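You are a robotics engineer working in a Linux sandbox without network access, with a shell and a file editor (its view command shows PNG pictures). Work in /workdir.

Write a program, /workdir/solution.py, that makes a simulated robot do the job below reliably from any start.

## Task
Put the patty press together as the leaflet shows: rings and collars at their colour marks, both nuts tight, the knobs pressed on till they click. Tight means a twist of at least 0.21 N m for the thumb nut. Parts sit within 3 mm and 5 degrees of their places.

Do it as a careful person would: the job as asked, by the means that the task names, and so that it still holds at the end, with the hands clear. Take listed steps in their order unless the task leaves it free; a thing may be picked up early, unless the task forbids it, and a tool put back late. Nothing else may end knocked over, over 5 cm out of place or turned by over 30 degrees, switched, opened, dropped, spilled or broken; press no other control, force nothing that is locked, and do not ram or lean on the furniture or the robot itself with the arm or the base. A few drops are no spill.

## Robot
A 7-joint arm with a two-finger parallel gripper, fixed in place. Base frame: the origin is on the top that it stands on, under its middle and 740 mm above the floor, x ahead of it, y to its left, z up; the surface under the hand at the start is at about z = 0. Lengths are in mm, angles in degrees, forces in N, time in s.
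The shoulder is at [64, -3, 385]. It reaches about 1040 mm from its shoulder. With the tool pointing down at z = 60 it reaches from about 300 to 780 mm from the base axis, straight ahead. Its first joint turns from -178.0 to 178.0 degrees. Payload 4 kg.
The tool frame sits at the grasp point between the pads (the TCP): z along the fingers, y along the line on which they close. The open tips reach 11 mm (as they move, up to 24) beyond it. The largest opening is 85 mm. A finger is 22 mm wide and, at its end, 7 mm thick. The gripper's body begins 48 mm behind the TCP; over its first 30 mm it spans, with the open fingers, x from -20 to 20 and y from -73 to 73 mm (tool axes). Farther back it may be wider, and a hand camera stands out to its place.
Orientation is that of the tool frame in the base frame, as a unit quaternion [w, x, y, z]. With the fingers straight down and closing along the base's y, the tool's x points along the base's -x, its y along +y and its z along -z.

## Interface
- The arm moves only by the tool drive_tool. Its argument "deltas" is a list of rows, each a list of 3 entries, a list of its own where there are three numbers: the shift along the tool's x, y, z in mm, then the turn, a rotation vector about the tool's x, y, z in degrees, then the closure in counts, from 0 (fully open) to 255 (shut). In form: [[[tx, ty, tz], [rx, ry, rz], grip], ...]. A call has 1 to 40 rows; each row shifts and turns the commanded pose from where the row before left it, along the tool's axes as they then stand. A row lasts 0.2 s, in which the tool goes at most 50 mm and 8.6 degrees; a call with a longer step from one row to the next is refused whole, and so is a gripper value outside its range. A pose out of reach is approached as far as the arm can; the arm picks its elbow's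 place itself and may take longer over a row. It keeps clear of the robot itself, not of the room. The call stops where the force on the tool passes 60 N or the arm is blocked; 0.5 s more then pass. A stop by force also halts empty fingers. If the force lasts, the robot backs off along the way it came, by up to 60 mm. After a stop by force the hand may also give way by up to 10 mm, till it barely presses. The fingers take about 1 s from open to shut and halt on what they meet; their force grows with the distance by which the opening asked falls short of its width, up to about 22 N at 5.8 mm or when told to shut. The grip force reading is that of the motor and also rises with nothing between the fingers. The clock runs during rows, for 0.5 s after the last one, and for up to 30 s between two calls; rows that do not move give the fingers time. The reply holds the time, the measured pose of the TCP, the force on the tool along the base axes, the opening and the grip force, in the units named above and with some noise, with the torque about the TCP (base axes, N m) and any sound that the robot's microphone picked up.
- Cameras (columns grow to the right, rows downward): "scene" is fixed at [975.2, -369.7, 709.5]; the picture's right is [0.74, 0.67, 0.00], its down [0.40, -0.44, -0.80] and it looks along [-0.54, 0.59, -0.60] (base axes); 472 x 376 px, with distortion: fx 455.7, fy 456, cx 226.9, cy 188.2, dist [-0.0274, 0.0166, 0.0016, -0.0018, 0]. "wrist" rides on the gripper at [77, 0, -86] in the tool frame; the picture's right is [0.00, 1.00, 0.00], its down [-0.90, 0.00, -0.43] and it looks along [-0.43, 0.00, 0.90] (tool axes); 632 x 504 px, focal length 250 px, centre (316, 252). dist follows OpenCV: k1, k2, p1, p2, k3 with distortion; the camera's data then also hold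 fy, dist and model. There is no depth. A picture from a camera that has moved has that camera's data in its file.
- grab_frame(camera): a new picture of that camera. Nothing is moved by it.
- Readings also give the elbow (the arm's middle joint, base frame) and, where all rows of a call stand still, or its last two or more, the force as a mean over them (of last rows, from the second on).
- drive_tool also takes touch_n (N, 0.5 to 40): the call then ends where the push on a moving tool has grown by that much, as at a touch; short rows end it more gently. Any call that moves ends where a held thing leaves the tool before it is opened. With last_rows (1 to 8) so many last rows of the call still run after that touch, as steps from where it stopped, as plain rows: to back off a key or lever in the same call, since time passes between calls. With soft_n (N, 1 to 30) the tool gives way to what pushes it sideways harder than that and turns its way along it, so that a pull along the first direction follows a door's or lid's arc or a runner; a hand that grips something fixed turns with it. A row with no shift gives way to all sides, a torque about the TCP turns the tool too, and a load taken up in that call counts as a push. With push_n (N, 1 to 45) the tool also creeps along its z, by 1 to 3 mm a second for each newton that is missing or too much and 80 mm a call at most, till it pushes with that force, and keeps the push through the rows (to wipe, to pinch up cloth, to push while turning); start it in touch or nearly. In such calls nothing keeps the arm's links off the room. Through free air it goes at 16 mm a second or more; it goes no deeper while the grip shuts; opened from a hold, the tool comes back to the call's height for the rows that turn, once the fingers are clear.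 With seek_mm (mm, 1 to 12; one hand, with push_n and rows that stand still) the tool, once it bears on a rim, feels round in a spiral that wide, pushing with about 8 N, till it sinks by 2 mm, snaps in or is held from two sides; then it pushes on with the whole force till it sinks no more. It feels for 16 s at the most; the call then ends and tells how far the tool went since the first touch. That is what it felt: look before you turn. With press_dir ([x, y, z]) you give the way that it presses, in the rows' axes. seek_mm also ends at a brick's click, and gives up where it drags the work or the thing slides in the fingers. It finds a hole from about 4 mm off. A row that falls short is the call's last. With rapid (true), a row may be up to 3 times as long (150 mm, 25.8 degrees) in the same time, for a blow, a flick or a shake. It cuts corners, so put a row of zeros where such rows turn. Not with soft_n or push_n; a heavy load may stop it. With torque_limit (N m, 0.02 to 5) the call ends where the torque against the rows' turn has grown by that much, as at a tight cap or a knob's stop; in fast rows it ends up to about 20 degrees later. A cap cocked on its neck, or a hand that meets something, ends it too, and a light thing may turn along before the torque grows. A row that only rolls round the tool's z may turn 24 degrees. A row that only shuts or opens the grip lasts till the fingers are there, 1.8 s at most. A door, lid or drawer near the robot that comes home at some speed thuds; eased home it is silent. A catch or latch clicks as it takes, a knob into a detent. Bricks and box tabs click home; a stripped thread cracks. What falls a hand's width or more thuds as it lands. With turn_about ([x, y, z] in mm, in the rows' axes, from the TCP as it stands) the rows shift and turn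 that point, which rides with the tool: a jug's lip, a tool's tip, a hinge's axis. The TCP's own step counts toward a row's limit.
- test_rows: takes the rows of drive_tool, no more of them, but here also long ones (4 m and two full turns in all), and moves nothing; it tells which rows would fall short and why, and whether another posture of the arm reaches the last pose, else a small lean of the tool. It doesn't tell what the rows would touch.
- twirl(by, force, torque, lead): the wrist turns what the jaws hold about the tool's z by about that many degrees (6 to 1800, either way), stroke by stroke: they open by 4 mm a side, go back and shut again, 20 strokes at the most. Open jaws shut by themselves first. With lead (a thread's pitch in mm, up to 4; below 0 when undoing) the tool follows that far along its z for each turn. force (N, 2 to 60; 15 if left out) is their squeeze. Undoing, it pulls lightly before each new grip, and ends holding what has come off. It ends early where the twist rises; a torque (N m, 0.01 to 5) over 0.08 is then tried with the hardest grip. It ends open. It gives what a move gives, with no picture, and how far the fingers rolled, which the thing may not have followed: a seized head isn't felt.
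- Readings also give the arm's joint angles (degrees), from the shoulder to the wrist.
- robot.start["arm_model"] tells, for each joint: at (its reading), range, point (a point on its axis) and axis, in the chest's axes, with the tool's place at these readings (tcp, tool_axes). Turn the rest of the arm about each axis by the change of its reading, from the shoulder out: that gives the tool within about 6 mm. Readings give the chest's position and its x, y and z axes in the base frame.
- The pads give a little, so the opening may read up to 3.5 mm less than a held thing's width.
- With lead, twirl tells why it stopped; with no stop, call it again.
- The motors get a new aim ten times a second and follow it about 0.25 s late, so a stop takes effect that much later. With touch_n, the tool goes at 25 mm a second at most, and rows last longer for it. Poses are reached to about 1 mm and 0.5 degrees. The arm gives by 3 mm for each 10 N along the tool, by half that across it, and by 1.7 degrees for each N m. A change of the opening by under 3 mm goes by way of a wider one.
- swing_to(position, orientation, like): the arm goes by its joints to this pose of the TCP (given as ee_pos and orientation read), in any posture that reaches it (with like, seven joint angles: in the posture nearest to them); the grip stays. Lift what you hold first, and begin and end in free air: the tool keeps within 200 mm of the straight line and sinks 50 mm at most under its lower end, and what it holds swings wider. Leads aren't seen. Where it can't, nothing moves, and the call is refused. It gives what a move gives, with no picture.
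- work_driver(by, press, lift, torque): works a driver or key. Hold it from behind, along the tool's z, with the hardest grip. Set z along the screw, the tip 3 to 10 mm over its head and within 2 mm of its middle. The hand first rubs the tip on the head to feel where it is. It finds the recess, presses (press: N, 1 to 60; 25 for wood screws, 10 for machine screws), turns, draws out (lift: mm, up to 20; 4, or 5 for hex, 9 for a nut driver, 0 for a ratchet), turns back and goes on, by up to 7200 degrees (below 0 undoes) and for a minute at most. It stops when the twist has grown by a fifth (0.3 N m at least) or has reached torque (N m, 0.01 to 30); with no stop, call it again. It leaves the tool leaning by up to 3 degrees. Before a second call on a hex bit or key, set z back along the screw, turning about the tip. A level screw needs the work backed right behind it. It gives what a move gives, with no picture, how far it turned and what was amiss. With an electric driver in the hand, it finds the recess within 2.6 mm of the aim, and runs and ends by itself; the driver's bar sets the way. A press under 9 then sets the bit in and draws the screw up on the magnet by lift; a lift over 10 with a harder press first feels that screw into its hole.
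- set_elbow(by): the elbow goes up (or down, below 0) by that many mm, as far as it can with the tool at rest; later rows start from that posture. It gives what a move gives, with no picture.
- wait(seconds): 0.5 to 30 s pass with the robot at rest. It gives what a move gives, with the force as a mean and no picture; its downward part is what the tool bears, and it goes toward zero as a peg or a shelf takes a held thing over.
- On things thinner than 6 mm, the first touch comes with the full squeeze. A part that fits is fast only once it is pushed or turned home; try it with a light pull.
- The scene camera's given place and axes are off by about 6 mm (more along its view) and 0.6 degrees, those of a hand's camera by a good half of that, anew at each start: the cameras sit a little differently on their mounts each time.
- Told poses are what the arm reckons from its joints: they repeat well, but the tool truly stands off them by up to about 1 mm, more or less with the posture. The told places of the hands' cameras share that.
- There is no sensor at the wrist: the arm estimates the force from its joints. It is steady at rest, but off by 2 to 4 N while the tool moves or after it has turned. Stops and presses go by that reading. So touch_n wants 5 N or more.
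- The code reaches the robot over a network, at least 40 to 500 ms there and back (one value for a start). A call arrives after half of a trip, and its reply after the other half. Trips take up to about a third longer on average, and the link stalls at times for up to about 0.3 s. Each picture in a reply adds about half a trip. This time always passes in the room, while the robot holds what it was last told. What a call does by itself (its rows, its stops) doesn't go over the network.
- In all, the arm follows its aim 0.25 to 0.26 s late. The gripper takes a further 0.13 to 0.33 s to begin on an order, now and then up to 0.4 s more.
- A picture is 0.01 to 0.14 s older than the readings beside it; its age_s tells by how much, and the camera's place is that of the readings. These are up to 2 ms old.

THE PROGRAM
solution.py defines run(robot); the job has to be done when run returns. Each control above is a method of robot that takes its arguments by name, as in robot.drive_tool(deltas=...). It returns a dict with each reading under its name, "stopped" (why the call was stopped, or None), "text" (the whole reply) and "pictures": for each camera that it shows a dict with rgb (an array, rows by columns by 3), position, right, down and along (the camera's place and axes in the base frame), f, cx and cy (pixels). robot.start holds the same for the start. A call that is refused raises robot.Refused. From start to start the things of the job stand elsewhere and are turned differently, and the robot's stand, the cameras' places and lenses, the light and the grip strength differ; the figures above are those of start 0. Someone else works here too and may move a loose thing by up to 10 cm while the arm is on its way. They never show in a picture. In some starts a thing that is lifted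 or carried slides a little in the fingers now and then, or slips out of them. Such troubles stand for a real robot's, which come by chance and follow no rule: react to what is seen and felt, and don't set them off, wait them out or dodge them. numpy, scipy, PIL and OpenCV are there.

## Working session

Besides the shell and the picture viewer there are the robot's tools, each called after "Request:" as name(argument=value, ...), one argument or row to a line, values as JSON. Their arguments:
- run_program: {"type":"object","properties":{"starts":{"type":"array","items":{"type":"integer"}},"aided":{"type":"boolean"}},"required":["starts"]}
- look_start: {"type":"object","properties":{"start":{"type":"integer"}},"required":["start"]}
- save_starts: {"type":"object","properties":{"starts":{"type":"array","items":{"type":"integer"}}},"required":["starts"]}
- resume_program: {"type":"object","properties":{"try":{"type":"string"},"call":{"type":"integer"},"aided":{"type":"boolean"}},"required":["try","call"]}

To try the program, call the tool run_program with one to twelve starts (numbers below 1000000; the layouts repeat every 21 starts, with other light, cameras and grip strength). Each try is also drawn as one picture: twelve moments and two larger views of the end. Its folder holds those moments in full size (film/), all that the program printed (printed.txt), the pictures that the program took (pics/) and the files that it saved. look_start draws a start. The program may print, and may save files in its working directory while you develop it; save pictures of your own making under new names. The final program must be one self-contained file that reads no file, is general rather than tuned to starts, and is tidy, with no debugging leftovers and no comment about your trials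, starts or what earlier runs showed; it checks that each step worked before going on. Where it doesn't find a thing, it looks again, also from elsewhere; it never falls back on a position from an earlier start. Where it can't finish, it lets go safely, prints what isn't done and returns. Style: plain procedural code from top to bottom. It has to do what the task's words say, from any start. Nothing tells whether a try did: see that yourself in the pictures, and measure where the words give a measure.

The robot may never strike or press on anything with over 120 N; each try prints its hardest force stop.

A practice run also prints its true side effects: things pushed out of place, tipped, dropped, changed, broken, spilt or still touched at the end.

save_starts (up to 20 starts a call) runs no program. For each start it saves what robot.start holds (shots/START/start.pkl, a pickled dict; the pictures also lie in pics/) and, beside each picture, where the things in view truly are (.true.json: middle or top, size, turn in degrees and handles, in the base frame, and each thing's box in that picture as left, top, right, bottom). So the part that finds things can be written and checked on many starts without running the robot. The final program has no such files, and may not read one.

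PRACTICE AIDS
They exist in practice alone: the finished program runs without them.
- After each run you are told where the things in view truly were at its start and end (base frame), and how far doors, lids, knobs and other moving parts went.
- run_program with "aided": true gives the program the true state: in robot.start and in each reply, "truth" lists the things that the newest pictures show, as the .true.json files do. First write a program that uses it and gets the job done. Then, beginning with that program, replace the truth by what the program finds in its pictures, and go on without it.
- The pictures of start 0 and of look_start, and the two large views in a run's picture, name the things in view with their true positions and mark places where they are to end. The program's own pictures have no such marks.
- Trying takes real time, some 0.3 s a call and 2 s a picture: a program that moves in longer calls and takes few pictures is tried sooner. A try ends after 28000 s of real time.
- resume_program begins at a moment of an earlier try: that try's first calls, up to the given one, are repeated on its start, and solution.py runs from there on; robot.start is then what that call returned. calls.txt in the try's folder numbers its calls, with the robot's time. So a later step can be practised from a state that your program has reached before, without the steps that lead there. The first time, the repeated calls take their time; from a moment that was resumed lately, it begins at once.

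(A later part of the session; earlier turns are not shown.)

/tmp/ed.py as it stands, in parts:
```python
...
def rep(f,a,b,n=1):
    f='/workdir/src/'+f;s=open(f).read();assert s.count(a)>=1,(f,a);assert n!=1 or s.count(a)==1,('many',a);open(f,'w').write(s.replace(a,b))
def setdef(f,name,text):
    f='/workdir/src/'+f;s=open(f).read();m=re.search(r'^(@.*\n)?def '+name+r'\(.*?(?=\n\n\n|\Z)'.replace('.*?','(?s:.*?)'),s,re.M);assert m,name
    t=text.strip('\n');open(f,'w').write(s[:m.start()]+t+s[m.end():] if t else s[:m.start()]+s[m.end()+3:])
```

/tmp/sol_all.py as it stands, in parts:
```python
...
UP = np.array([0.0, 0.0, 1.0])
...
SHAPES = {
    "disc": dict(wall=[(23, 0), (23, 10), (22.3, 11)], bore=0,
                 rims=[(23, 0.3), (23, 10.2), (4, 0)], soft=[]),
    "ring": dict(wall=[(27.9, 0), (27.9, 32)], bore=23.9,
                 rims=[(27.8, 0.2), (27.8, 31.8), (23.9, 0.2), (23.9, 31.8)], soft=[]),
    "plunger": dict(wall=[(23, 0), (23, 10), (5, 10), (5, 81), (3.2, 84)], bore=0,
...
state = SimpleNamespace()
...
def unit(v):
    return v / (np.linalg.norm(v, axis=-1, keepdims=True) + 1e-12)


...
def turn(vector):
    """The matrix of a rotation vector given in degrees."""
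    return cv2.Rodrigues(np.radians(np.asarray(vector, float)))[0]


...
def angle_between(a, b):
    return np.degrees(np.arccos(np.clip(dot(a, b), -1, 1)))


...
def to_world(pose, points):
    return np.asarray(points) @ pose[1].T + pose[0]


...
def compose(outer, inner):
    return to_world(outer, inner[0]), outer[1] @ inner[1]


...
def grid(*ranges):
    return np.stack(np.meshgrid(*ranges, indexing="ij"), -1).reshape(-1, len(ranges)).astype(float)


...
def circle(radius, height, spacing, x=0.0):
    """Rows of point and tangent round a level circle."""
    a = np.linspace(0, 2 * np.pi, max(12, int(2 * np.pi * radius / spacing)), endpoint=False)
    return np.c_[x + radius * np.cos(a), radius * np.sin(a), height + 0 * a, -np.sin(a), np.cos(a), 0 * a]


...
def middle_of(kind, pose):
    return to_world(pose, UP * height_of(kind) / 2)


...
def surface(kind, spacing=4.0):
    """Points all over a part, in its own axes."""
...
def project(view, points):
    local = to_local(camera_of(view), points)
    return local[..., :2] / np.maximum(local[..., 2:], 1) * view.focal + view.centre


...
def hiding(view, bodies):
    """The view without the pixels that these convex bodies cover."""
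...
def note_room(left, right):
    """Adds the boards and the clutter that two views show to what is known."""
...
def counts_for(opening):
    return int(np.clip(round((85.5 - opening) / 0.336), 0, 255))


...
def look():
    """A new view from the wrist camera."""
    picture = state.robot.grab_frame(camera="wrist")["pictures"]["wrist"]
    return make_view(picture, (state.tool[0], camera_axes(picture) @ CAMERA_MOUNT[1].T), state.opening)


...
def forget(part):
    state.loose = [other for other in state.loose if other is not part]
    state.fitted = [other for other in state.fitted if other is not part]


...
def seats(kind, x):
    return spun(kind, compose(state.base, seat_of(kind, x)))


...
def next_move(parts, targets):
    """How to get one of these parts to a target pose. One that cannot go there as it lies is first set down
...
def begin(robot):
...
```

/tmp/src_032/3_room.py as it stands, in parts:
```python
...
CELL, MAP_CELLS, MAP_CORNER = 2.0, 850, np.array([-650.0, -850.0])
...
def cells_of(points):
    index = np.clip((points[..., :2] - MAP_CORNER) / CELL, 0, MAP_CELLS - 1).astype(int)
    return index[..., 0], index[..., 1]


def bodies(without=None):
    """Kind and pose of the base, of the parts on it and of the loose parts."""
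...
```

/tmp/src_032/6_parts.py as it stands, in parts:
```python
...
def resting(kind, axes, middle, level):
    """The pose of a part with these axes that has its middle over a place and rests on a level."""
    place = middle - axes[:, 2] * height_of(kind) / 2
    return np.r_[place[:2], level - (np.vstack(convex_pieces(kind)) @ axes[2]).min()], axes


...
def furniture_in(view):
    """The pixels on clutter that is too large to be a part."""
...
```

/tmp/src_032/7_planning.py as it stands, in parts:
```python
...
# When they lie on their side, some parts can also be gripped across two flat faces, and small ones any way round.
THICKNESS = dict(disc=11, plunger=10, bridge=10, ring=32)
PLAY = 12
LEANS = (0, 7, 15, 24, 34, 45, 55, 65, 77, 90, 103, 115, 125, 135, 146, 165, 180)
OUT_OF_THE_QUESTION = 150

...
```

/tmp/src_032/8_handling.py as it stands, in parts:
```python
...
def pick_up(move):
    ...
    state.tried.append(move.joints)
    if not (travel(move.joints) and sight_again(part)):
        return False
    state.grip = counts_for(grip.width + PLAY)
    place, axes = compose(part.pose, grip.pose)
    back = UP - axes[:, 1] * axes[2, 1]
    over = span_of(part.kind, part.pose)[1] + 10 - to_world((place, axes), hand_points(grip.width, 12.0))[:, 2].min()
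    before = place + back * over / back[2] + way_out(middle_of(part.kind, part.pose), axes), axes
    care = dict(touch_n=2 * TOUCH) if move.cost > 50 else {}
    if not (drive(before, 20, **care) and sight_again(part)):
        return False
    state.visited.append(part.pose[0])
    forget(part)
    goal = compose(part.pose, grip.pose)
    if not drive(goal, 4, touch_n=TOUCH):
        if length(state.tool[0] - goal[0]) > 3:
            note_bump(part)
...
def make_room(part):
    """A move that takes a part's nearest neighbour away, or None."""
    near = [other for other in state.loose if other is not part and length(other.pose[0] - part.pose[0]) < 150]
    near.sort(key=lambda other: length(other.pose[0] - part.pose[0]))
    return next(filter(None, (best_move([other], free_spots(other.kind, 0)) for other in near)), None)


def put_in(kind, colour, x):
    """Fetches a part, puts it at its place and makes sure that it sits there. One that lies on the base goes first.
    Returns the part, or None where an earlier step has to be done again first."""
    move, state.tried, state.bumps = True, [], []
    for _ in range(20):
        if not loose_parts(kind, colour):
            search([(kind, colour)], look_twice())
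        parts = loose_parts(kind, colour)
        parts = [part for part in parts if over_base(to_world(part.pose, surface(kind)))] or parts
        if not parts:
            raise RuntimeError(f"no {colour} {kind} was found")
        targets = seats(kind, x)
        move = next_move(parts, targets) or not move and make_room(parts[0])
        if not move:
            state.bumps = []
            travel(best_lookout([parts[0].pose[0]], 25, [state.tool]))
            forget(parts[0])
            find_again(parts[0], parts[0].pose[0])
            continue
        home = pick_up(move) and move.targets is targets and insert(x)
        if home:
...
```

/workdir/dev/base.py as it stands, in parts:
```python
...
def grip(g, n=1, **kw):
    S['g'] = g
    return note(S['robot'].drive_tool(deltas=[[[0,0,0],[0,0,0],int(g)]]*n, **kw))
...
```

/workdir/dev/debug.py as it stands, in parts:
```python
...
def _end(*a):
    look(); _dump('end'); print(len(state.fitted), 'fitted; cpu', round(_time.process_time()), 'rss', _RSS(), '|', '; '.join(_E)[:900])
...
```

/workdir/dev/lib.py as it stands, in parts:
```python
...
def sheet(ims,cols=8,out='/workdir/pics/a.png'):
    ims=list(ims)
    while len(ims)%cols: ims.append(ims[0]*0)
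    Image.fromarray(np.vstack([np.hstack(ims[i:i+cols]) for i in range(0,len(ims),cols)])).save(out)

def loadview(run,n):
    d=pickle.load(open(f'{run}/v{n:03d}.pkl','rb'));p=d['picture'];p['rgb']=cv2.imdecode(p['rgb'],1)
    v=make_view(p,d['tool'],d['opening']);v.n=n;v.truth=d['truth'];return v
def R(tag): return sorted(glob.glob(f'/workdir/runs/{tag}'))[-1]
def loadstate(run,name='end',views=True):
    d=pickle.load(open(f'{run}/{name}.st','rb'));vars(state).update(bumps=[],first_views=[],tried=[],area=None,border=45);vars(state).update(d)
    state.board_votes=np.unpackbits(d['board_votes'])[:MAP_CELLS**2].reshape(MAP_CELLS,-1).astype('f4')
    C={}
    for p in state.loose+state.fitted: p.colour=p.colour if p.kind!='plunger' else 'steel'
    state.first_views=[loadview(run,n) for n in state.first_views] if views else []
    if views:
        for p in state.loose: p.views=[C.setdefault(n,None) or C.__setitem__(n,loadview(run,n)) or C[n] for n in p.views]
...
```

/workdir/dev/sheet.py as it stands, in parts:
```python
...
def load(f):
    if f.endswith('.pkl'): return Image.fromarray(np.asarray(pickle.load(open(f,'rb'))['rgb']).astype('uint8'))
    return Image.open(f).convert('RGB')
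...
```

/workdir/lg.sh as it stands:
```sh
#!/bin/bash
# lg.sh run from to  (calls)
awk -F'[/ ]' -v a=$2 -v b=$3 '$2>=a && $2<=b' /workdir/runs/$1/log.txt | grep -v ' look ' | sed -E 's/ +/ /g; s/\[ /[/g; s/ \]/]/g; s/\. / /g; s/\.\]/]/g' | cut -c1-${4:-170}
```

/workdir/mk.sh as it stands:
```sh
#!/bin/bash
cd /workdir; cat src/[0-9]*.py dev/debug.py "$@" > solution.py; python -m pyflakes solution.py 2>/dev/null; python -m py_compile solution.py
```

```bash
cd /workdir/dev && ls ../runs/032_start318/*.st && cat > t52.py <<'E'
from lib import *
r=R('032*318')
import matplotlib; matplotlib.use('Agg')
E
python -c "import matplotlib; print(matplotlib.__version__)"; cat near.py; cat why2.py; python - <<'E'
import pickle
d=pickle.load(open('/workdir/runs/032_start318/end.st','rb'))
for k,t in d['truth'].items():
    if 'tray' in k[0] or 'basket' in k[0] or 'nut' in k[0] or 'tub' in k[0] or 'bin' in k[0]: print(t)
print({k[0] for k in d['truth']})
E
```

```text
../runs/032_start318/c105.st
../runs/032_start318/c122.st
../runs/032_start318/c139.st
../runs/032_start318/c179.st
../runs/032_start318/c196.st
../runs/032_start318/c222.st
../runs/032_start318/c240.st
../runs/032_start318/c258.st
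../runs/032_start318/c275.st
../runs/032_start318/c292.st
../runs/032_start318/c318.st
../runs/032_start318/c35.st
../runs/032_start318/c52.st
../runs/032_start318/c69.st
../runs/032_start318/c88.st
../runs/032_start318/end.st
# near.py RUN x y from to [n] : crops of the best views round a place
from lib import *
run=R(sys.argv[1]);loadstate(run,'end',False);p=np.array([float(sys.argv[2]),float(sys.argv[3]),15]);rad=float(sys.argv[6]) if len(sys.argv)>6 else 130
V=[loadview(run,n) for n in range(int(sys.argv[4]),int(sys.argv[5]),2)]
ring=p+circle(rad,0,20)[:,:3]
V=sorted([v for v in V if shows(without_robot(v),ring).mean()>.4 and shows(v,p)],key=lambda v:length(camera_of(v)[0]-p))[:3]
ims=[]
for v in V:
    u=project(v,ring);c=project(v,p);r=np.median(length(u-c))*1.1;s=200/r;M=np.array([[s,0,200-s*c[0]],[0,s,200-s*c[1]]])
    im=(255*(cv2.warpAffine(v.smooth*STEP,M,(400,400),flags=cv2.INTER_CUBIC).clip(0,255)/255)**.8).astype('uint8');cv2.putText(im,str(v.n),(2,14),0,.5,(255,255,0),1);ims.append(im)
sheet(ims,3)
# why2.py RUN CALL kind colour x y z N : why a dropped part is (not) recognised
from lib import *
import re
run=R(sys.argv[1]);call=int(sys.argv[2]);kind,col=sys.argv[3:5];c=np.array(sys.argv[5:8],float);N=int(sys.argv[8])
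L=[(int(re.match(r'\d+/(\d+)',l).group(1)),l) for l in open(run+'/log.txt') if re.match(r'\d+/\d+',l)]
sts=sorted(int(f.split('/c')[-1][:-3]) for f in glob.glob(run+'/c*.st'));st=max(s for s in sts if s<=call)
loadstate(run,f'c{st}')
for k,l in L:
    if st<=k<=call and ' pick '+kind in l:
        p=np.array(re.search(r'\[(.*?)\]',l).group(1).split(),float)
        for q in state.loose:
            if q.kind==kind and length(q.pose[0]-p)<15: forget(q)
V=[loadview(run,int(l.split()[-1])) for k,l in [e for e in L if ' look ' in e[1] and e[0]>call][:N+1]]
while not 30<length(V[0].tool[0]-V[1].tool[0])<45: V.pop(0)
V=V[:N]
for a,b in zip(V[::2],V[1::2]): note_room(a,b)
ims=[]
for v in V[1::2]:
    v=unhidden(v);S=likely_spots(v,kind,col);k=[i for i,x in enumerate(S) if length((x-c)[:2])<45]
    G=[guess_at(v,kind,col,S[i],attitudes(kind,False),np.mean(levels_at(S[i]))) for i in k]
    print(v.n,'shows',shows(v,c),'ranks',k,np.round([g[0] for g in G],2))
    if not G: continue
    sc,g=best_of(G);W=best_views(V,to_world(g,UP*8))
    if len(W)<2: print('  views',len(W));continue
    s,p=pin_down(W,kind,col,g);y=recognise(W,kind,col,g)
    print('  ',[w.n for w in W],f'{s:.2f} outline {support(W,kind,col,p,True):.2f} nocol {support(W,kind,None,p):.2f}',middle_of(kind,p),angle_between(p[1][:,2],UP).round(),f'standing {standing_of(kind,s,p):.2f}',y[0],round(y[2],2),'furn',np.mean([sample(furniture_in(w),project(w,to_world(p,UP*8))) for w in W]),'new',is_new(kind,s,p))
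    ims+=[crop(w,kind,p,200,text=f'{w.n} {s:.2f}') for w in W[:3]]
if ims: sheet(ims,9,sys.argv[9] if len(sys.argv)>9 else '/workdir/pics/a.png')
{'press plunger', 'yellow stem collar', 'press bridge', 'press base', 'green stem collar', 'yellow mould ring', 'spacer sleeve', 'red mould ring', 'red stem collar', 'green mould ring', 'mould disc'}Traceback (most recent call last):
  File "<string>", line 1, in <module>
    import matplotlib; print(matplotlib.__version__)
    ^^^^^^^^^^^^^^^^^
ModuleNotFoundError: No module named 'matplotlib'
```

```bash
cd /workdir/dev && cat > t52.py <<'E'
from lib import *
r=R('032*318')
loadstate(r,'c318')
def plot(P,a,b,lo,size=400,s=2.5,col=2,mark=None):
    im=np.full((size,size,3),30,'uint8')
    for g in range(-1000,1000,20):
        x=int((g-lo[0])*s);y=int(size-(g-lo[1])*s);cv2.line(im,(x,0),(x,size),(60,60,60));cv2.line(im,(0,y),(size,y),(60,60,60))
        cv2.putText(im,str(g),(x,size-3),0,.3,(200,200,200));cv2.putText(im,str(g),(0,y),0,.3,(200,200,200))
    for p in P[np.argsort(P[:,2])]:
        c=cv2.applyColorMap(np.uint8([[min(p[2]*2,255)]]),cv2.COLORMAP_TURBO)[0,0,::-1].tolist()
        cv2.circle(im,(int((p[a]-lo[0])*s),int(size-(p[b]-lo[1])*s)),2,c,-1)
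    if mark is not None: cv2.circle(im,(int((mark[a]-lo[0])*s),int(size-(mark[b]-lo[1])*s)),int(14.5*s),(255,255,255),1)
    return im
n=np.array([497.7,549.8,8]);ims=[]
def both():
    C=state.clutter;ims.append(plot(C,0,1,(400,470),mark=n));ims.append(plot(C[np.abs(C[:,1]-570)<50],0,2,(400,-5),mark=n))
both()
for p in list(state.loose):
    if p.kind=='nut': forget(p)
note_room(loadview(r,111),loadview(r,112))
both()
loadstate(r,'end');n[0]=518.8;both()
sheet(ims[::2]+ims[1::2],3)
E
python t52.py; grep -h -B1 -A12 '"name": ".*\(tray\|basket\|tub\|bin\)' ../shots/3/pics/*.true.json | head -60; grep -ho '"name": "[^"]*"' ../shots/*/pics/*.true.json | sort | uniq -c
```

```text
     42 "name": "green mould ring"
     48 "name": "green stem collar"
    120 "name": "mould disc"
     52 "name": "plunger knob"
     48 "name": "press base"
     48 "name": "press bridge"
    130 "name": "press plunger"
     46 "name": "red mould ring"
     48 "name": "red stem collar"
     96 "name": "spacer sleeve"
      2 "name": "thumb nut"
     40 "name": "yellow mould ring"
     48 "name": "yellow stem collar"
```

View /workdir/pics/a.png

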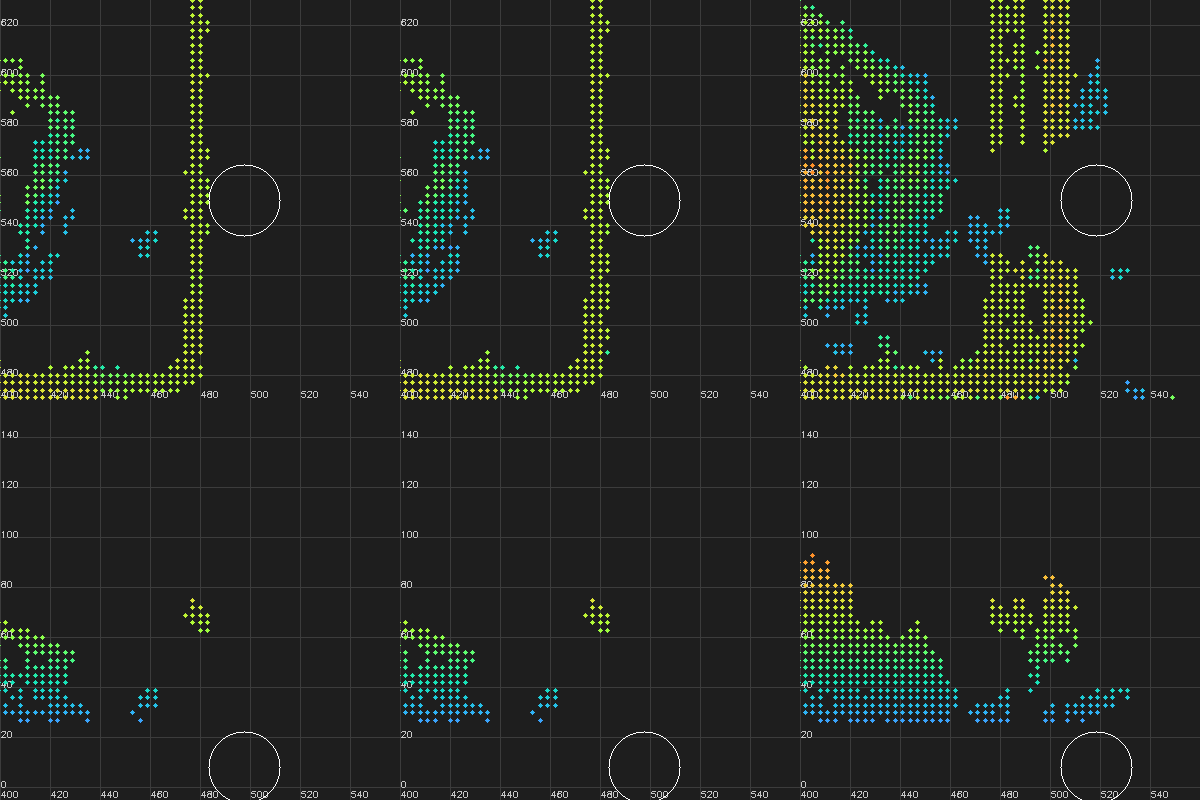

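```bash
cd /workdir/dev && python - <<'E'
from ed import *
setdef('3_room.py','drop_parts_from_clutter','''def is_furniture():
    """Which points of the clutter belong to something that is too large to be a part."""
    taken = np.zeros((MAP_CELLS, MAP_CELLS), np.uint8)
    taken[cells_of(state.clutter)] = 1
    _, labels, stats, _ = cv2.connectedComponentsWithStats(cv2.dilate(taken, np.ones((4, 4))))
    labels = labels[cells_of(state.clutter)]
    tall = np.bincount(labels, state.clutter[:, 2] > 50, len(stats)) > 50
    return (tall & (stats[:, 2:4].max(1) * CELL > 100))[labels]


def drop_parts_from_clutter():
    """Takes the known parts and stray specks out of the clutter. Furniture that rises well above a part stays."""
    furniture, keep = is_furniture(), np.ones(len(state.clutter), bool)
    for kind, pose in bodies():
        points = to_world(pose, surface(kind, 8.0))
        gaps = cKDTree(points[:, :2]).query(state.clutter[:, :2], distance_upper_bound=30)[0]
        keep &= (gaps > (14 if kind in SHAPES else 22)) | furniture & (state.clutter[:, 2] > points[:, 2].max() + 15)
    state.clutter = state.clutter[keep]
    if len(state.clutter):
        state.clutter = state.clutter[cKDTree(state.clutter).query(state.clutter, [28])[0][:, 0] < 45]
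''')
setdef('6_parts.py','furniture_in','''def furniture_in(view):
    """The pixels on clutter that is too large to be a part."""
    x, y = project(view, state.clutter[is_furniture()]).astype(int).T
    mask = np.zeros(view.clear.shape, np.uint8)
    mask[np.clip(y, 0, mask.shape[0] - 1), np.clip(x, 0, mask.shape[1] - 1)] = 1
    return cv2.erode(cv2.dilate(mask, np.ones((35, 35))), np.ones((21, 21)))
''')
E
cat > t53.py <<'E'
from lib import *
cv2.setNumThreads(1)
r=R('032*318')
def trial(kind,col,tilt,head,xy,st='c318',x=120):
    loadstate(r,st,False)
    for p in list(state.loose):
        if p.kind==kind: forget(p)
    pose=resting(kind,turn(UP*head)@turn([0,tilt,0]),np.array([*xy,0.]),0)
    part=SimpleNamespace(kind=kind,colour=col,pose=pose,views=[],score=.7);state.loose.append(part);drop_parts_from_clutter()
    t=time.time();T=seats(kind,x);m=next_move([part],T)
    if not m: print(kind,tilt,head,xy,'nomove');return
    ax=compose(m.pose,m.grip.pose)[1]
    print(kind,tilt,head,xy,f'cost {m.cost:.0f} gripcost {m.grip.cost:.0f} lean',m.grip.lean,'pad',m.grip.pad,'z',ax[:,2],'y',ax[:,1],'direct' if m.targets is T else round(angle_between(m.targets[1][0][:,2],UP)),f'{time.time()-t:.1f}s')
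for x in (497.7,495):
    for tilt in (0,180): trial('nut','black',tilt,0,(x,550))
trial('nut','black',90,0,(492,550));trial('nut','black',90,90,(497,550))
trial('collar','red',0,0,(493,550),x=0);trial('knob','black',0,0,(497,550),x=0)
print('behind press')
for tilt in (0,180): trial('nut','black',tilt,0,(400,455))
trial('collar','red',0,0,(400,458),x=0);trial('collar','red',90,0,(400,458),x=0);trial('collar','red',90,90,(400,460),x=0);trial('knob','black',66,0,(400,452),x=0)
trial('disc','pale',0,0,(400,445),'c35',x=0);trial('disc','pale',180,0,(400,445),'c35',x=0);trial('ring','red',0,0,(400,441),'c88',x=0);trial('sleeve','pale',90,0,(400,458),'c240',x=120)
E
python t53.py
```

```text
nut 0 0 (497.7, 550) cost 70 gripcost 10 lean 0 pad [ 8.    0.   18.86] z [ 0.  0. -1.] y [0. 1. 0.] direct 2.3s
nut 180 0 (497.7, 550) cost 125 gripcost 62 lean 180 pad [ 8.    0.   18.86] z [ 0.  0. -1.] y [0. 1. 0.] 180 2.5s
nut 0 0 (495, 550) nomove
nut 180 0 (495, 550) nomove
nut 90 0 (492, 550) cost 57 gripcost 32 lean 77 pad [ 5.    0.   22.36] z [-0.22  0.3  -0.93] y [-0.    0.95  0.31] 40 1.1s
nut 90 90 (497, 550) cost 135 gripcost 60 lean 90 pad [ 8.    0.   19.55] z [ 0. -0. -1.] y [0. 1. 0.] 60 5.5s
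collar 0 0 (493, 550) nomove
knob 0 0 (497, 550) cost 69 gripcost 10 lean 0 pad [ 8.    0.   17.26] z [ 0.  0. -1.] y [0. 1. 0.] direct 2.5s
behind press
nut 0 0 (400, 455) cost 13 gripcost 4 lean 7 pad [ 5.    0.   18.86] z [ 0.    0.12 -0.99] y [ 1. -0.  0.] direct 0.4s
nut 180 0 (400, 455) cost 83 gripcost 55 lean 165 pad [ 0.    0.   22.36] z [ 0.    0.26 -0.97] y [1. 0. 0.] 180 2.4s
collar 0 0 (400, 458) cost 27 gripcost 15 lean 7 pad [ 8.    0.   21.08] z [ 0.    0.12 -0.99] y [ 1. -0.  0.] direct 0.8s
collar 90 0 (400, 458) cost 72 gripcost 52 lean 90 pad [ 5.    0.   19.58] z [-0.    0.16 -0.99] y [1. 0. 0.] 60 3.6s
collar 90 90 (400, 460) cost 41 gripcost 32 lean 77 pad [ 5.    0.   22.83] z [-0.    0.22 -0.97] y [1. 0. 0.] 40 0.6s
knob 66 0 (400, 452) cost 86 gripcost 58 lean 90 pad [ 0.    0.   22.67] z [ 0.4   0.16 -0.9 ] y [0.91 0.   0.41] 60 3.8s
disc 0 0 (400, 445) cost 10 gripcost 2 lean 0 pad [-5.    0.   17.85] z [ 0.  0. -1.] y [-1.  0.  0.] direct 0.3s
disc 180 0 (400, 445) cost 75 gripcost 47 lean 146 pad [ 5.   0.  19.1] z [-0.    0.56 -0.83] y [-1. -0. -0.] 90 1.8s
ring 0 0 (400, 441) cost 5 gripcost 0 lean 0 pad [ 0.    0.   11.98] z [ 0.  0. -1.] y [-1.  0.  0.] direct 0.1s
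sleeve 90 0 (400, 458) nomove
```

```bash
cd /workdir/dev && python - <<'E'
from ed import *
rep('7_planning.py','THICKNESS = dict(disc=11, plunger=10, bridge=10, ring=32)','THICKNESS = dict(disc=11, plunger=10, bridge=10, ring=32, sleeve=58)')
rep('8_handling.py','''def put_in(kind, colour, x):''','''def squeeze_in(part, targets):
    """A move that works if the clutter is a little farther from the part than it was measured, or None."""
    measured = state.clutter
    away = unit((measured - middle_of(part.kind, part.pose)) * [1, 1, 0])
    for slack in (3, 6, 10):
        state.clutter = measured + slack * away
        move = next_move([part], targets)
        if move:
            move.cost += RISKY
            break
    state.clutter = measured
    return move


def put_in(kind, colour, x):''')
rep('8_handling.py','not move and make_room(parts[0])','not move and (squeeze_in(parts[0], targets) or make_room(parts[0]))')
rep('8_handling.py','if move.cost > 50 else','if move.cost > RISKY else')
rep('7_planning.py','OUT_OF_THE_QUESTION = 150','''
# The costs above which a move is made by feel, and not at all.
RISKY, OUT_OF_THE_QUESTION = 50, 150''')
E
sed -i 's/m=next_move(\[part\],T)/m=next_move([part],T) or print("squeeze",end=" ") or squeeze_in(part,T)/' t53.py; python t53.py; cat t8.sh; cat t8.py; cat drop.py
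```

```text
nut 0 0 (497.7, 550) cost 70 gripcost 10 lean 0 pad [ 8.    0.   18.86] z [ 0.  0. -1.] y [0. 1. 0.] direct 2.5s
nut 180 0 (497.7, 550) cost 125 gripcost 62 lean 180 pad [ 8.    0.   18.86] z [ 0.  0. -1.] y [0. 1. 0.] 180 2.8s
squeeze nut 0 0 (495, 550) cost 108 gripcost 10 lean 0 pad [ 8.    0.   18.86] z [ 0.  0. -1.] y [0. 1. 0.] direct 22.1s
squeeze nut 180 0 (495, 550) cost 163 gripcost 64 lean 180 pad [ 8.    0.   20.61] z [ 0.  0. -1.] y [0. 1. 0.] 180 9.0s
nut 90 0 (492, 550) cost 57 gripcost 32 lean 77 pad [ 5.    0.   22.36] z [-0.22  0.3  -0.93] y [-0.    0.95  0.31] 40 1.6s
nut 90 90 (497, 550) cost 135 gripcost 60 lean 90 pad [ 8.    0.   19.55] z [ 0. -0. -1.] y [0. 1. 0.] 60 8.1s
squeeze collar 0 0 (493, 550) cost 128 gripcost 10 lean 0 pad [ 8.    0.   19.33] z [ 0.  0. -1.] y [0. 1. 0.] direct 26.0s
knob 0 0 (497, 550) cost 69 gripcost 10 lean 0 pad [ 8.    0.   17.26] z [ 0.  0. -1.] y [0. 1. 0.] direct 3.1s
behind press
nut 0 0 (400, 455) cost 13 gripcost 4 lean 7 pad [ 5.    0.   18.86] z [ 0.    0.12 -0.99] y [ 1. -0.  0.] direct 0.4s
nut 180 0 (400, 455) cost 83 gripcost 55 lean 165 pad [ 0.    0.   22.36] z [ 0.    0.26 -0.97] y [1. 0. 0.] 180 2.5s
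collar 0 0 (400, 458) cost 27 gripcost 15 lean 7 pad [ 8.    0.   21.08] z [ 0.    0.12 -0.99] y [ 1. -0.  0.] direct 0.9s
collar 90 0 (400, 458) cost 72 gripcost 52 lean 90 pad [ 5.    0.   19.58] z [-0.    0.16 -0.99] y [1. 0. 0.] 60 4.1s
collar 90 90 (400, 460) cost 41 gripcost 32 lean 77 pad [ 5.    0.   22.83] z [-0.    0.22 -0.97] y [1. 0. 0.] 40 0.7s
knob 66 0 (400, 452) cost 86 gripcost 58 lean 90 pad [ 0.    0.   22.67] z [ 0.4   0.16 -0.9 ] y [0.91 0.   0.41] 60 5.4s
disc 0 0 (400, 445) cost 10 gripcost 2 lean 0 pad [-5.    0.   17.85] z [ 0.  0. -1.] y [-1.  0.  0.] direct 0.4s
disc 180 0 (400, 445) cost 75 gripcost 47 lean 146 pad [ 5.   0.  19.1] z [-0.    0.56 -0.83] y [-1. -0. -0.] 90 2.5s
ring 0 0 (400, 441) cost 5 gripcost 0 lean 0 pad [ 0.    0.   11.98] z [ 0.  0. -1.] y [-1.  0.  0.] direct 0.1s
sleeve 90 0 (400, 458) cost 59 gripcost 42 lean 90 pad [5.   0.   9.54] z [-0.    0.16 -0.99] y [1. 0. 0.] 60 4.7s
#!/bin/bash
cd /workdir/dev; rm -f /tmp/ims?.pkl; export OMP_NUM_THREADS=1 OPENBLAS_NUM_THREADS=1; python t8.py "$1" 0 2 > /tmp/a0 2>&1 & python t8.py "$1" 1 2 > /tmp/a1 2>&1; wait; cat /tmp/a0 /tmp/a1
python -c "
from lib import *
I=sum([pickle.load(open(f,'rb')) for f in sorted(glob.glob('/tmp/ims?.pkl'))],[])
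I and sheet(I,8)"
# t8.py RUNGLOB k n : replays the first survey
from lib import *
import lib,re
class Done(Exception): pass
runs=sorted(sum([glob.glob('/workdir/runs/'+g) for g in sys.argv[1].split(',')],[]))[int(sys.argv[2])::int(sys.argv[3])]
ims=[]
for r in runs:
    s=int(r.split('start')[-1]);c=min(int(re.search(r'c(\d+)\.st',f).group(1)) for f in glob.glob(r+'/c*.st'))
    loadstate(r,f'c{c}',views=False);old=state.loose;ns=pickle.load(open(f'{r}/c{c}.st','rb'))['first_views']
    state.loose=[];state.fitted=[];state.area=None;state.clutter=np.zeros((0,3));V=[loadview(r,n) for n in ns];t=time.time();n=[0]
    def look_twice():
        if n[0]+2>len(V): raise Done
        n[0]+=2;note_room(*V[n[0]-2:n[0]]);return V[n[0]-2:n[0]]
    hist=[]
    lib.travel=lambda *a:hist.append(missing());lib.best_lookout=lambda *a:None;lib.look_twice=look_twice
    try: search(missing(),sum([look_twice() for _ in range(4)],[]),patience=10)
    except Done: print('ran out',end=' ')
    odd=[f'{p.kind} {p.pose[0].round()} t{angle_between(p.pose[1][:,2],UP):.0f} s{p.score:.2f}' for p in state.loose if not any(q.kind==p.kind and length(middle_of(q.kind,q.pose)-middle_of(p.kind,p.pose))<3 for q in old)]
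    O=[p for p in state.loose if not any(q.kind==p.kind and length(middle_of(q.kind,q.pose)-middle_of(p.kind,p.pose))<3 for q in old)]
    for p in O:
        q=min(old,key=lambda q:length(q.pose[0]-p.pose[0]));odd.append(f'OLD {q.kind} {q.pose[0].round()} t{angle_between(q.pose[1][:,2],UP):.0f} s{q.score:.2f}')
        ims+=([crop(v,p.kind,p.pose,180,text=f'{s} {v.n}') for v in p.views[:4]]+[np.zeros((180,180,3),'uint8')]*4)[:4]
    if ims: pickle.dump(ims,open(f'/tmp/ims{sys.argv[2]}.pkl','wb'))
    print(s,n,len(V),f'{time.time()-t:.0f}s',missing(),'last',[k for k,_ in hist[-1]] if hist else '','min %.2f'%min(p.score for p in state.loose),odd,flush=True)

# ======== DEV ONLY: drops some parts on purpose, to practise recovery ========
_rng = None; _dropped = set(); _co = carry_over
def carry_over(x):
    global _rng
    _rng = _rng or np.random.default_rng(int(abs(state.mount[0]).sum() * 1e4))
    kind = state.held.kind; key = (kind, x); first = key not in _dropped; _dropped.add(key)
    way = first and _rng.random() < _PDROP.get(kind, .15) and best_put(seats(kind, x))
    if way:
        path = [present_posture()] + list(route(height_maps(), way[0], 0))
        q = np.vstack([np.linspace(a, b, 30) for a, b in zip(path, path[1:])]); k = int(_rng.uniform(.05, .8) * len(q))
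        P = arm_at(q)[2]; pts = to_world((P[0][k], P[1][k]), load_points(12.))
        if stand_gap(pts).min() > 50 and pts[:, 2].min() > 125 and travel(q[k]):
            d = unit((P[0][k + 5] - P[0][k]) * [1, 1, 0]) @ state.tool[1] * 20; g = counts_for(GRIPS[kind][0] + 14); z = [0, 0, 0]
            r = [0, _rng.uniform(-4, 4) * (.2 if kind == 'bridge' else 1), 0]
            note(state.robot.drive_tool(deltas=[[d.tolist(), r, g]] * 3 + [[z, z, g]] * 2 + [[(-d).tolist(), [-a for a in r], g]] * 3 + [[z, z, 255]]))
            state.aim = state.tool; _ev('DROP ' + kind); travel(way[0]); return None
    return _co(x)
_PDROP = dict(bridge=.4, nut=.25, knob=.2, plunger=.4, sleeve=.25)
```

```bash
cd /workdir && ls dev; sed -n 325,333p runs/032_start318/calls.txt | cut -c1-160
```

```text
arm0.py
at.py
ba.py
base.py
collect.py
debug.py
drop.py
e1.py
e2.py
e3.py
e4.py
e5.py
e5h.py
e6.py
e7.py
e9.py
ed.py
lib.py
near.py
par.sh
perch.txt
probe.py
replay.py
sheet.py
slips.py
t1.py
t10.py
t11.py
t12.py
t13.py
t14.py
t15.py
t16.py
t17.py
t18.py
t19.py
t2.py
t20.py
t21.py
t22.py
t23.py
t24.py
t25.py
t26.py
t27.py
t28.py
t29.py
t3.py
t30.py
t31.py
t32.py
t33.py
t34.py
t35.py
t36.py
t37.py
t38.py
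t39.py
t4.py
t40.py
t41.py
t42.py
t43.py
t44.py
t45.py
t46.py
t47.py
t5.py
t50.py
t51.py
t52.py
t53.py
t6.py
t7.py
t8.py
t8.sh
t9.py
truth.json
util.py
vs.py
why.py
why2.py
325 613.1 s drive_tool
326 613.2 s grab_frame
327 615.5 s drive_tool
328 617.1 s drive_tool
329 618.3 s drive_tool
330 618.4 s grab_frame
331 619.6 s drive_tool
332 619.8 s grab_frame
333 626.1 s swing_to
```

```bash
cd /workdir && dev/t8.sh '032*31[5689],032*32?'
```

```text
315 [16] 16 40s [] last ['bridge', 'plunger', 'disc'] min 0.52 []
318 [16] 16 26s [] last ['nut'] min 0.58 []
320 [16] 16 28s [] last ['disc'] min 0.59 []
322 [14] 14 28s [] last ['disc'] min 0.54 []
324 [16] 16 30s [] last ['plunger'] min 0.59 []
316 [12] 12 24s [] last ['ring', 'plunger', 'disc'] min 0.60 ['collar [608. 173.   5.] t27 s0.75', 'OLD collar [608. 173.   1.] t27 s0.81']
319 [16] 16 33s [] last ['plunger'] min 0.52 []
321 [16] 16 30s [] last ['sleeve', 'nut'] min 0.56 []
323 [14] 14 22s [] last ['ring', 'ring', 'plunger', 'disc'] min 0.57 []
325 [14] 14 28s [] last ['ring', 'ring', 'plunger', 'disc'] min 0.48 []
```

```bash
cd /workdir && cat > dev/mkres.py <<'E'
# mkres.py RUN STATE 'python statements' : dev tail that resumes from a dumped state
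import sys,pickle,base64,zlib,glob
from types import SimpleNamespace
r=sorted(glob.glob('/workdir/runs/'+sys.argv[1]))[-1];d=pickle.load(open(f'{r}/{sys.argv[2]}.st','rb'));d.pop('truth');d['first_views']=[]
for p in d['loose']: p.views=[]
b=base64.b64encode(zlib.compress(pickle.dumps(d))).decode()
open('/workdir/dev/res.py','w').write(f'''
import base64 as _b, zlib as _z
def _resume(robot):
    begin(robot); d = _pk.loads(_z.decompress(_b.b64decode("{b}")))
    for k in ('tool', 'aim', 'joints', 'opening'): d.pop(k)
    vars(state).update(d); state.board_votes = np.unpackbits(d['board_votes'])[:MAP_CELLS**2].reshape(MAP_CELLS, -1).astype('f4') * 3
    state.grip = counts_for(state.opening); state.first_views = [hiding(look(), [np.array(state.tool[0] + grid((-900, 900), (-900, 900), [-170]))])]
    {sys.argv[3]}
    _end()
run = _resume
''')
E
python dev/mkres.py '032*318' c318 "p = loose_parts('nut', 'black')[0]; forget(p); find_again(p, p.pose[0]); print(put_in(*steps_left()[0]))" && ./mk.sh dev/res.py
```

```text
(no output)
```

Request:
resume_program(
  try="032_start318",
  call=329,
  aided=true,
)

```text
start 318: the program ran to its end; ended at 798 s after 100 calls; force stops 0; side effects: none; picture: runs/033_start318/film.png
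truly, at the start (base frame, mm): press base middle [335.0, 355.0, 49.0], turned 0.0 degrees; mould disc middle [346.0, 161.0, 6.0], turned -158.0 degrees; red mould ring middle [122.0, 320.0, 24.0], turned 0.0 degrees; press plunger middle [-54.0, 463.0, 50.0], turned -89.0 degrees; red stem collar middle [593.0, 220.0, 15.0], turned 0.0 degrees; mould disc middle [-151.0, 359.0, 6.0], turned 132.0 degrees; yellow mould ring middle [-52.0, 320.0, 24.0], turned 0.0 degrees; press plunger middle [45.0, 402.0, 50.0], turned -125.0 degrees; yellow stem collar middle [644.0, 245.0, 15.0], turned 155.0 degrees; mould disc middle [252.0, 254.0, 6.0], turned 14.0 degrees; green mould ring middle [35.0, 320.0, 24.0], turned 0.0 degrees; press plunger middle [160.0, 425.0, 50.0], turned -15.0 degrees; green stem collar middle [497.0, 246.0, 11.0], turned -76.0 degrees; spacer sleeve middle [439.0, 164.0, 29.0], turned 4.0 degrees; spacer sleeve middle [801.0, 168.0, 29.0], turned -48.0 degrees; press bridge middle [725.0, 325.0, 25.0], turned 90.0 degrees
truly, at the end (base frame, mm): press base middle [335.0, 355.0, 49.0], turned 0.0 degrees; red mould ring middle [267.0, 356.0, 30.0], turned 2.0 degrees; press plunger middle [404.0, 354.0, 67.0], turned 157.0 degrees; red stem collar middle [593.0, 220.0, 15.0], turned 0.0 degrees; yellow mould ring middle [334.0, 355.0, 30.0], turned -66.0 degrees; press plunger middle [267.0, 355.0, 67.0], turned -152.0 degrees; yellow stem collar middle [644.0, 245.0, 15.0], turned 155.0 degrees; green mould ring middle [404.0, 354.0, 30.0], turned -114.0 degrees; press plunger middle [335.0, 355.0, 67.0], turned -2.0 degrees; green stem collar middle [497.0, 246.0, 11.0], turned -76.0 degrees; spacer sleeve middle [214.0, 355.0, 43.0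], turned 59.0 degrees; spacer sleeve middle [454.0, 355.0, 43.0], turned -32.0 degrees; press bridge middle [336.0, 355.0, 77.0], turned -180.0 degrees; plunger knob middle [509.0, 333.0, 21.0], turned -174.0 degrees; plunger knob middle [566.0, 282.0, 21.0], turned -137.0 degrees; plunger knob middle [671.0, 344.0, 21.0], turned 176.0 degrees
namespace(kind='nut', colour='black', pose=(array([119.4,  -0.1,  89.6]), array([[ 1., -0.,  0.],
       [ 0.,  1.,  0.],
       [-0., -0.,  1.]])), score=np.float64(0.6584823018593625))
14 fitted; cpu 31 rss 252 | search0@5; nomove@5; search0@10; nomove@10; setdown True@23; search0@28; setdown True@43; search0@48; setdown True@63; search6@81
```

```bash
cd /workdir && ./lg.sh 033_start318 0 100 130 | grep -v 'swing\|drive\|undist\|!!'; ./mk.sh; cp -r src /tmp/src_034
```

```text
621/5 searched [] collar [501.6 245.7 5.1] t29.5 s0.75 nut [498 549.3 16] t180.0 s0.73
621/5 == PUT nut black 120 cpu 3
630/10 searched [] collar [501.6 245.7 5.1] t29.5 s0.75 nut [498.5 548.9 16] t180.0 s0.71
630/10 pick nut [498.5 548.9 16] t180.0 s0.71 cost 175 lean 180 w 29.3 to [370 220 19] 180.0
641/12 sight True nut [497.9 549.8 16] t180.0 s0.69 d [-0.6 0.9 -0]
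647/14 sight True nut [497.9 549.6 16] t180.0 s0.52 d [-0 -0.2 0]
657/20 held True nut [-8.5 0.2 10] t0.0 s0.52 was 0.52 d [-0.2 0.1 -0]
669/28 searched [] collar [501.6 245.7 5.1] t29.5 s0.75 nut [420.9 129.8 16] t180.0 s0.72
669/28 pick nut [420.9 129.8 16] t180.0 s0.72 cost 68 lean 125 w 29.3 to [362.1 220 16.5] 82.0
681/31 sight True nut [420.4 131 16] t180.0 s0.77 d [-0.5 1.2 -0]
687/33 sight True nut [420.1 130.7 16] t180.0 s0.61 d [-0.3 -0.2 -0]
700/40 held True nut [-0 0.2 15.3] t55.0 s0.59 was 0.59 d [0.1 0.1 -0]
711/48 searched [] collar [501.6 245.7 5.1] t29.5 s0.75 nut [375.1 220.1 14.4] t93.7 s0.71
711/48 pick nut [375.1 220.1 14.4] t93.7 s0.71 cost 44 lean 55 w 29.3 to [410 140 3] 0.0
720/51 sight True nut [375.3 220.3 14.1] t90.1 s0.74 d [0.1 0.2 -0.4]
723/53 sight True nut [375.5 220 14.2] t89.9 s0.62 d [0.2 -0.3 0.2]
739/60 held True nut [-8.9 0.2 26.5] t127.0 s0.69 was 0.69 d [0.1 0 -0]
769/81 searched [] collar [501.6 245.7 5.1] t29.5 s0.75 nut [270.2 219.8 0] t0.0 s0.53
769/81 pick nut [270.2 219.8 0] t0.0 s0.53 cost 15 lean 24 w 29.3 to [455.9 355.4 89.6] 0.0
776/83 sight True nut [269.4 220.4 0] t0.0 s0.66 d [-0.8 0.6 -0]
779/85 sight True nut [269.5 220 -0] t0.0 s0.65 d [0 -0.4 -0]
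790/92 held True nut [4.6 0.1 28.3] t156.0 s0.67 was 0.67 d [-0 -0 0]
790/92 base True d [0.8 -0.5] -0.22
792/94 base True d [0.5 -0] 0.17
792/94 held True nut [4.6 0.2 28.3] t156.0 s0.67 was 0.67 d [0 0 -0]
795/96 foot [455.5 354.4 89.5] 0.3
798/99 base True d [-0.5 0.1] -0.18
798/99 fitted True nut [119.4 -0.1 89.6] t0.0 s0.66
```

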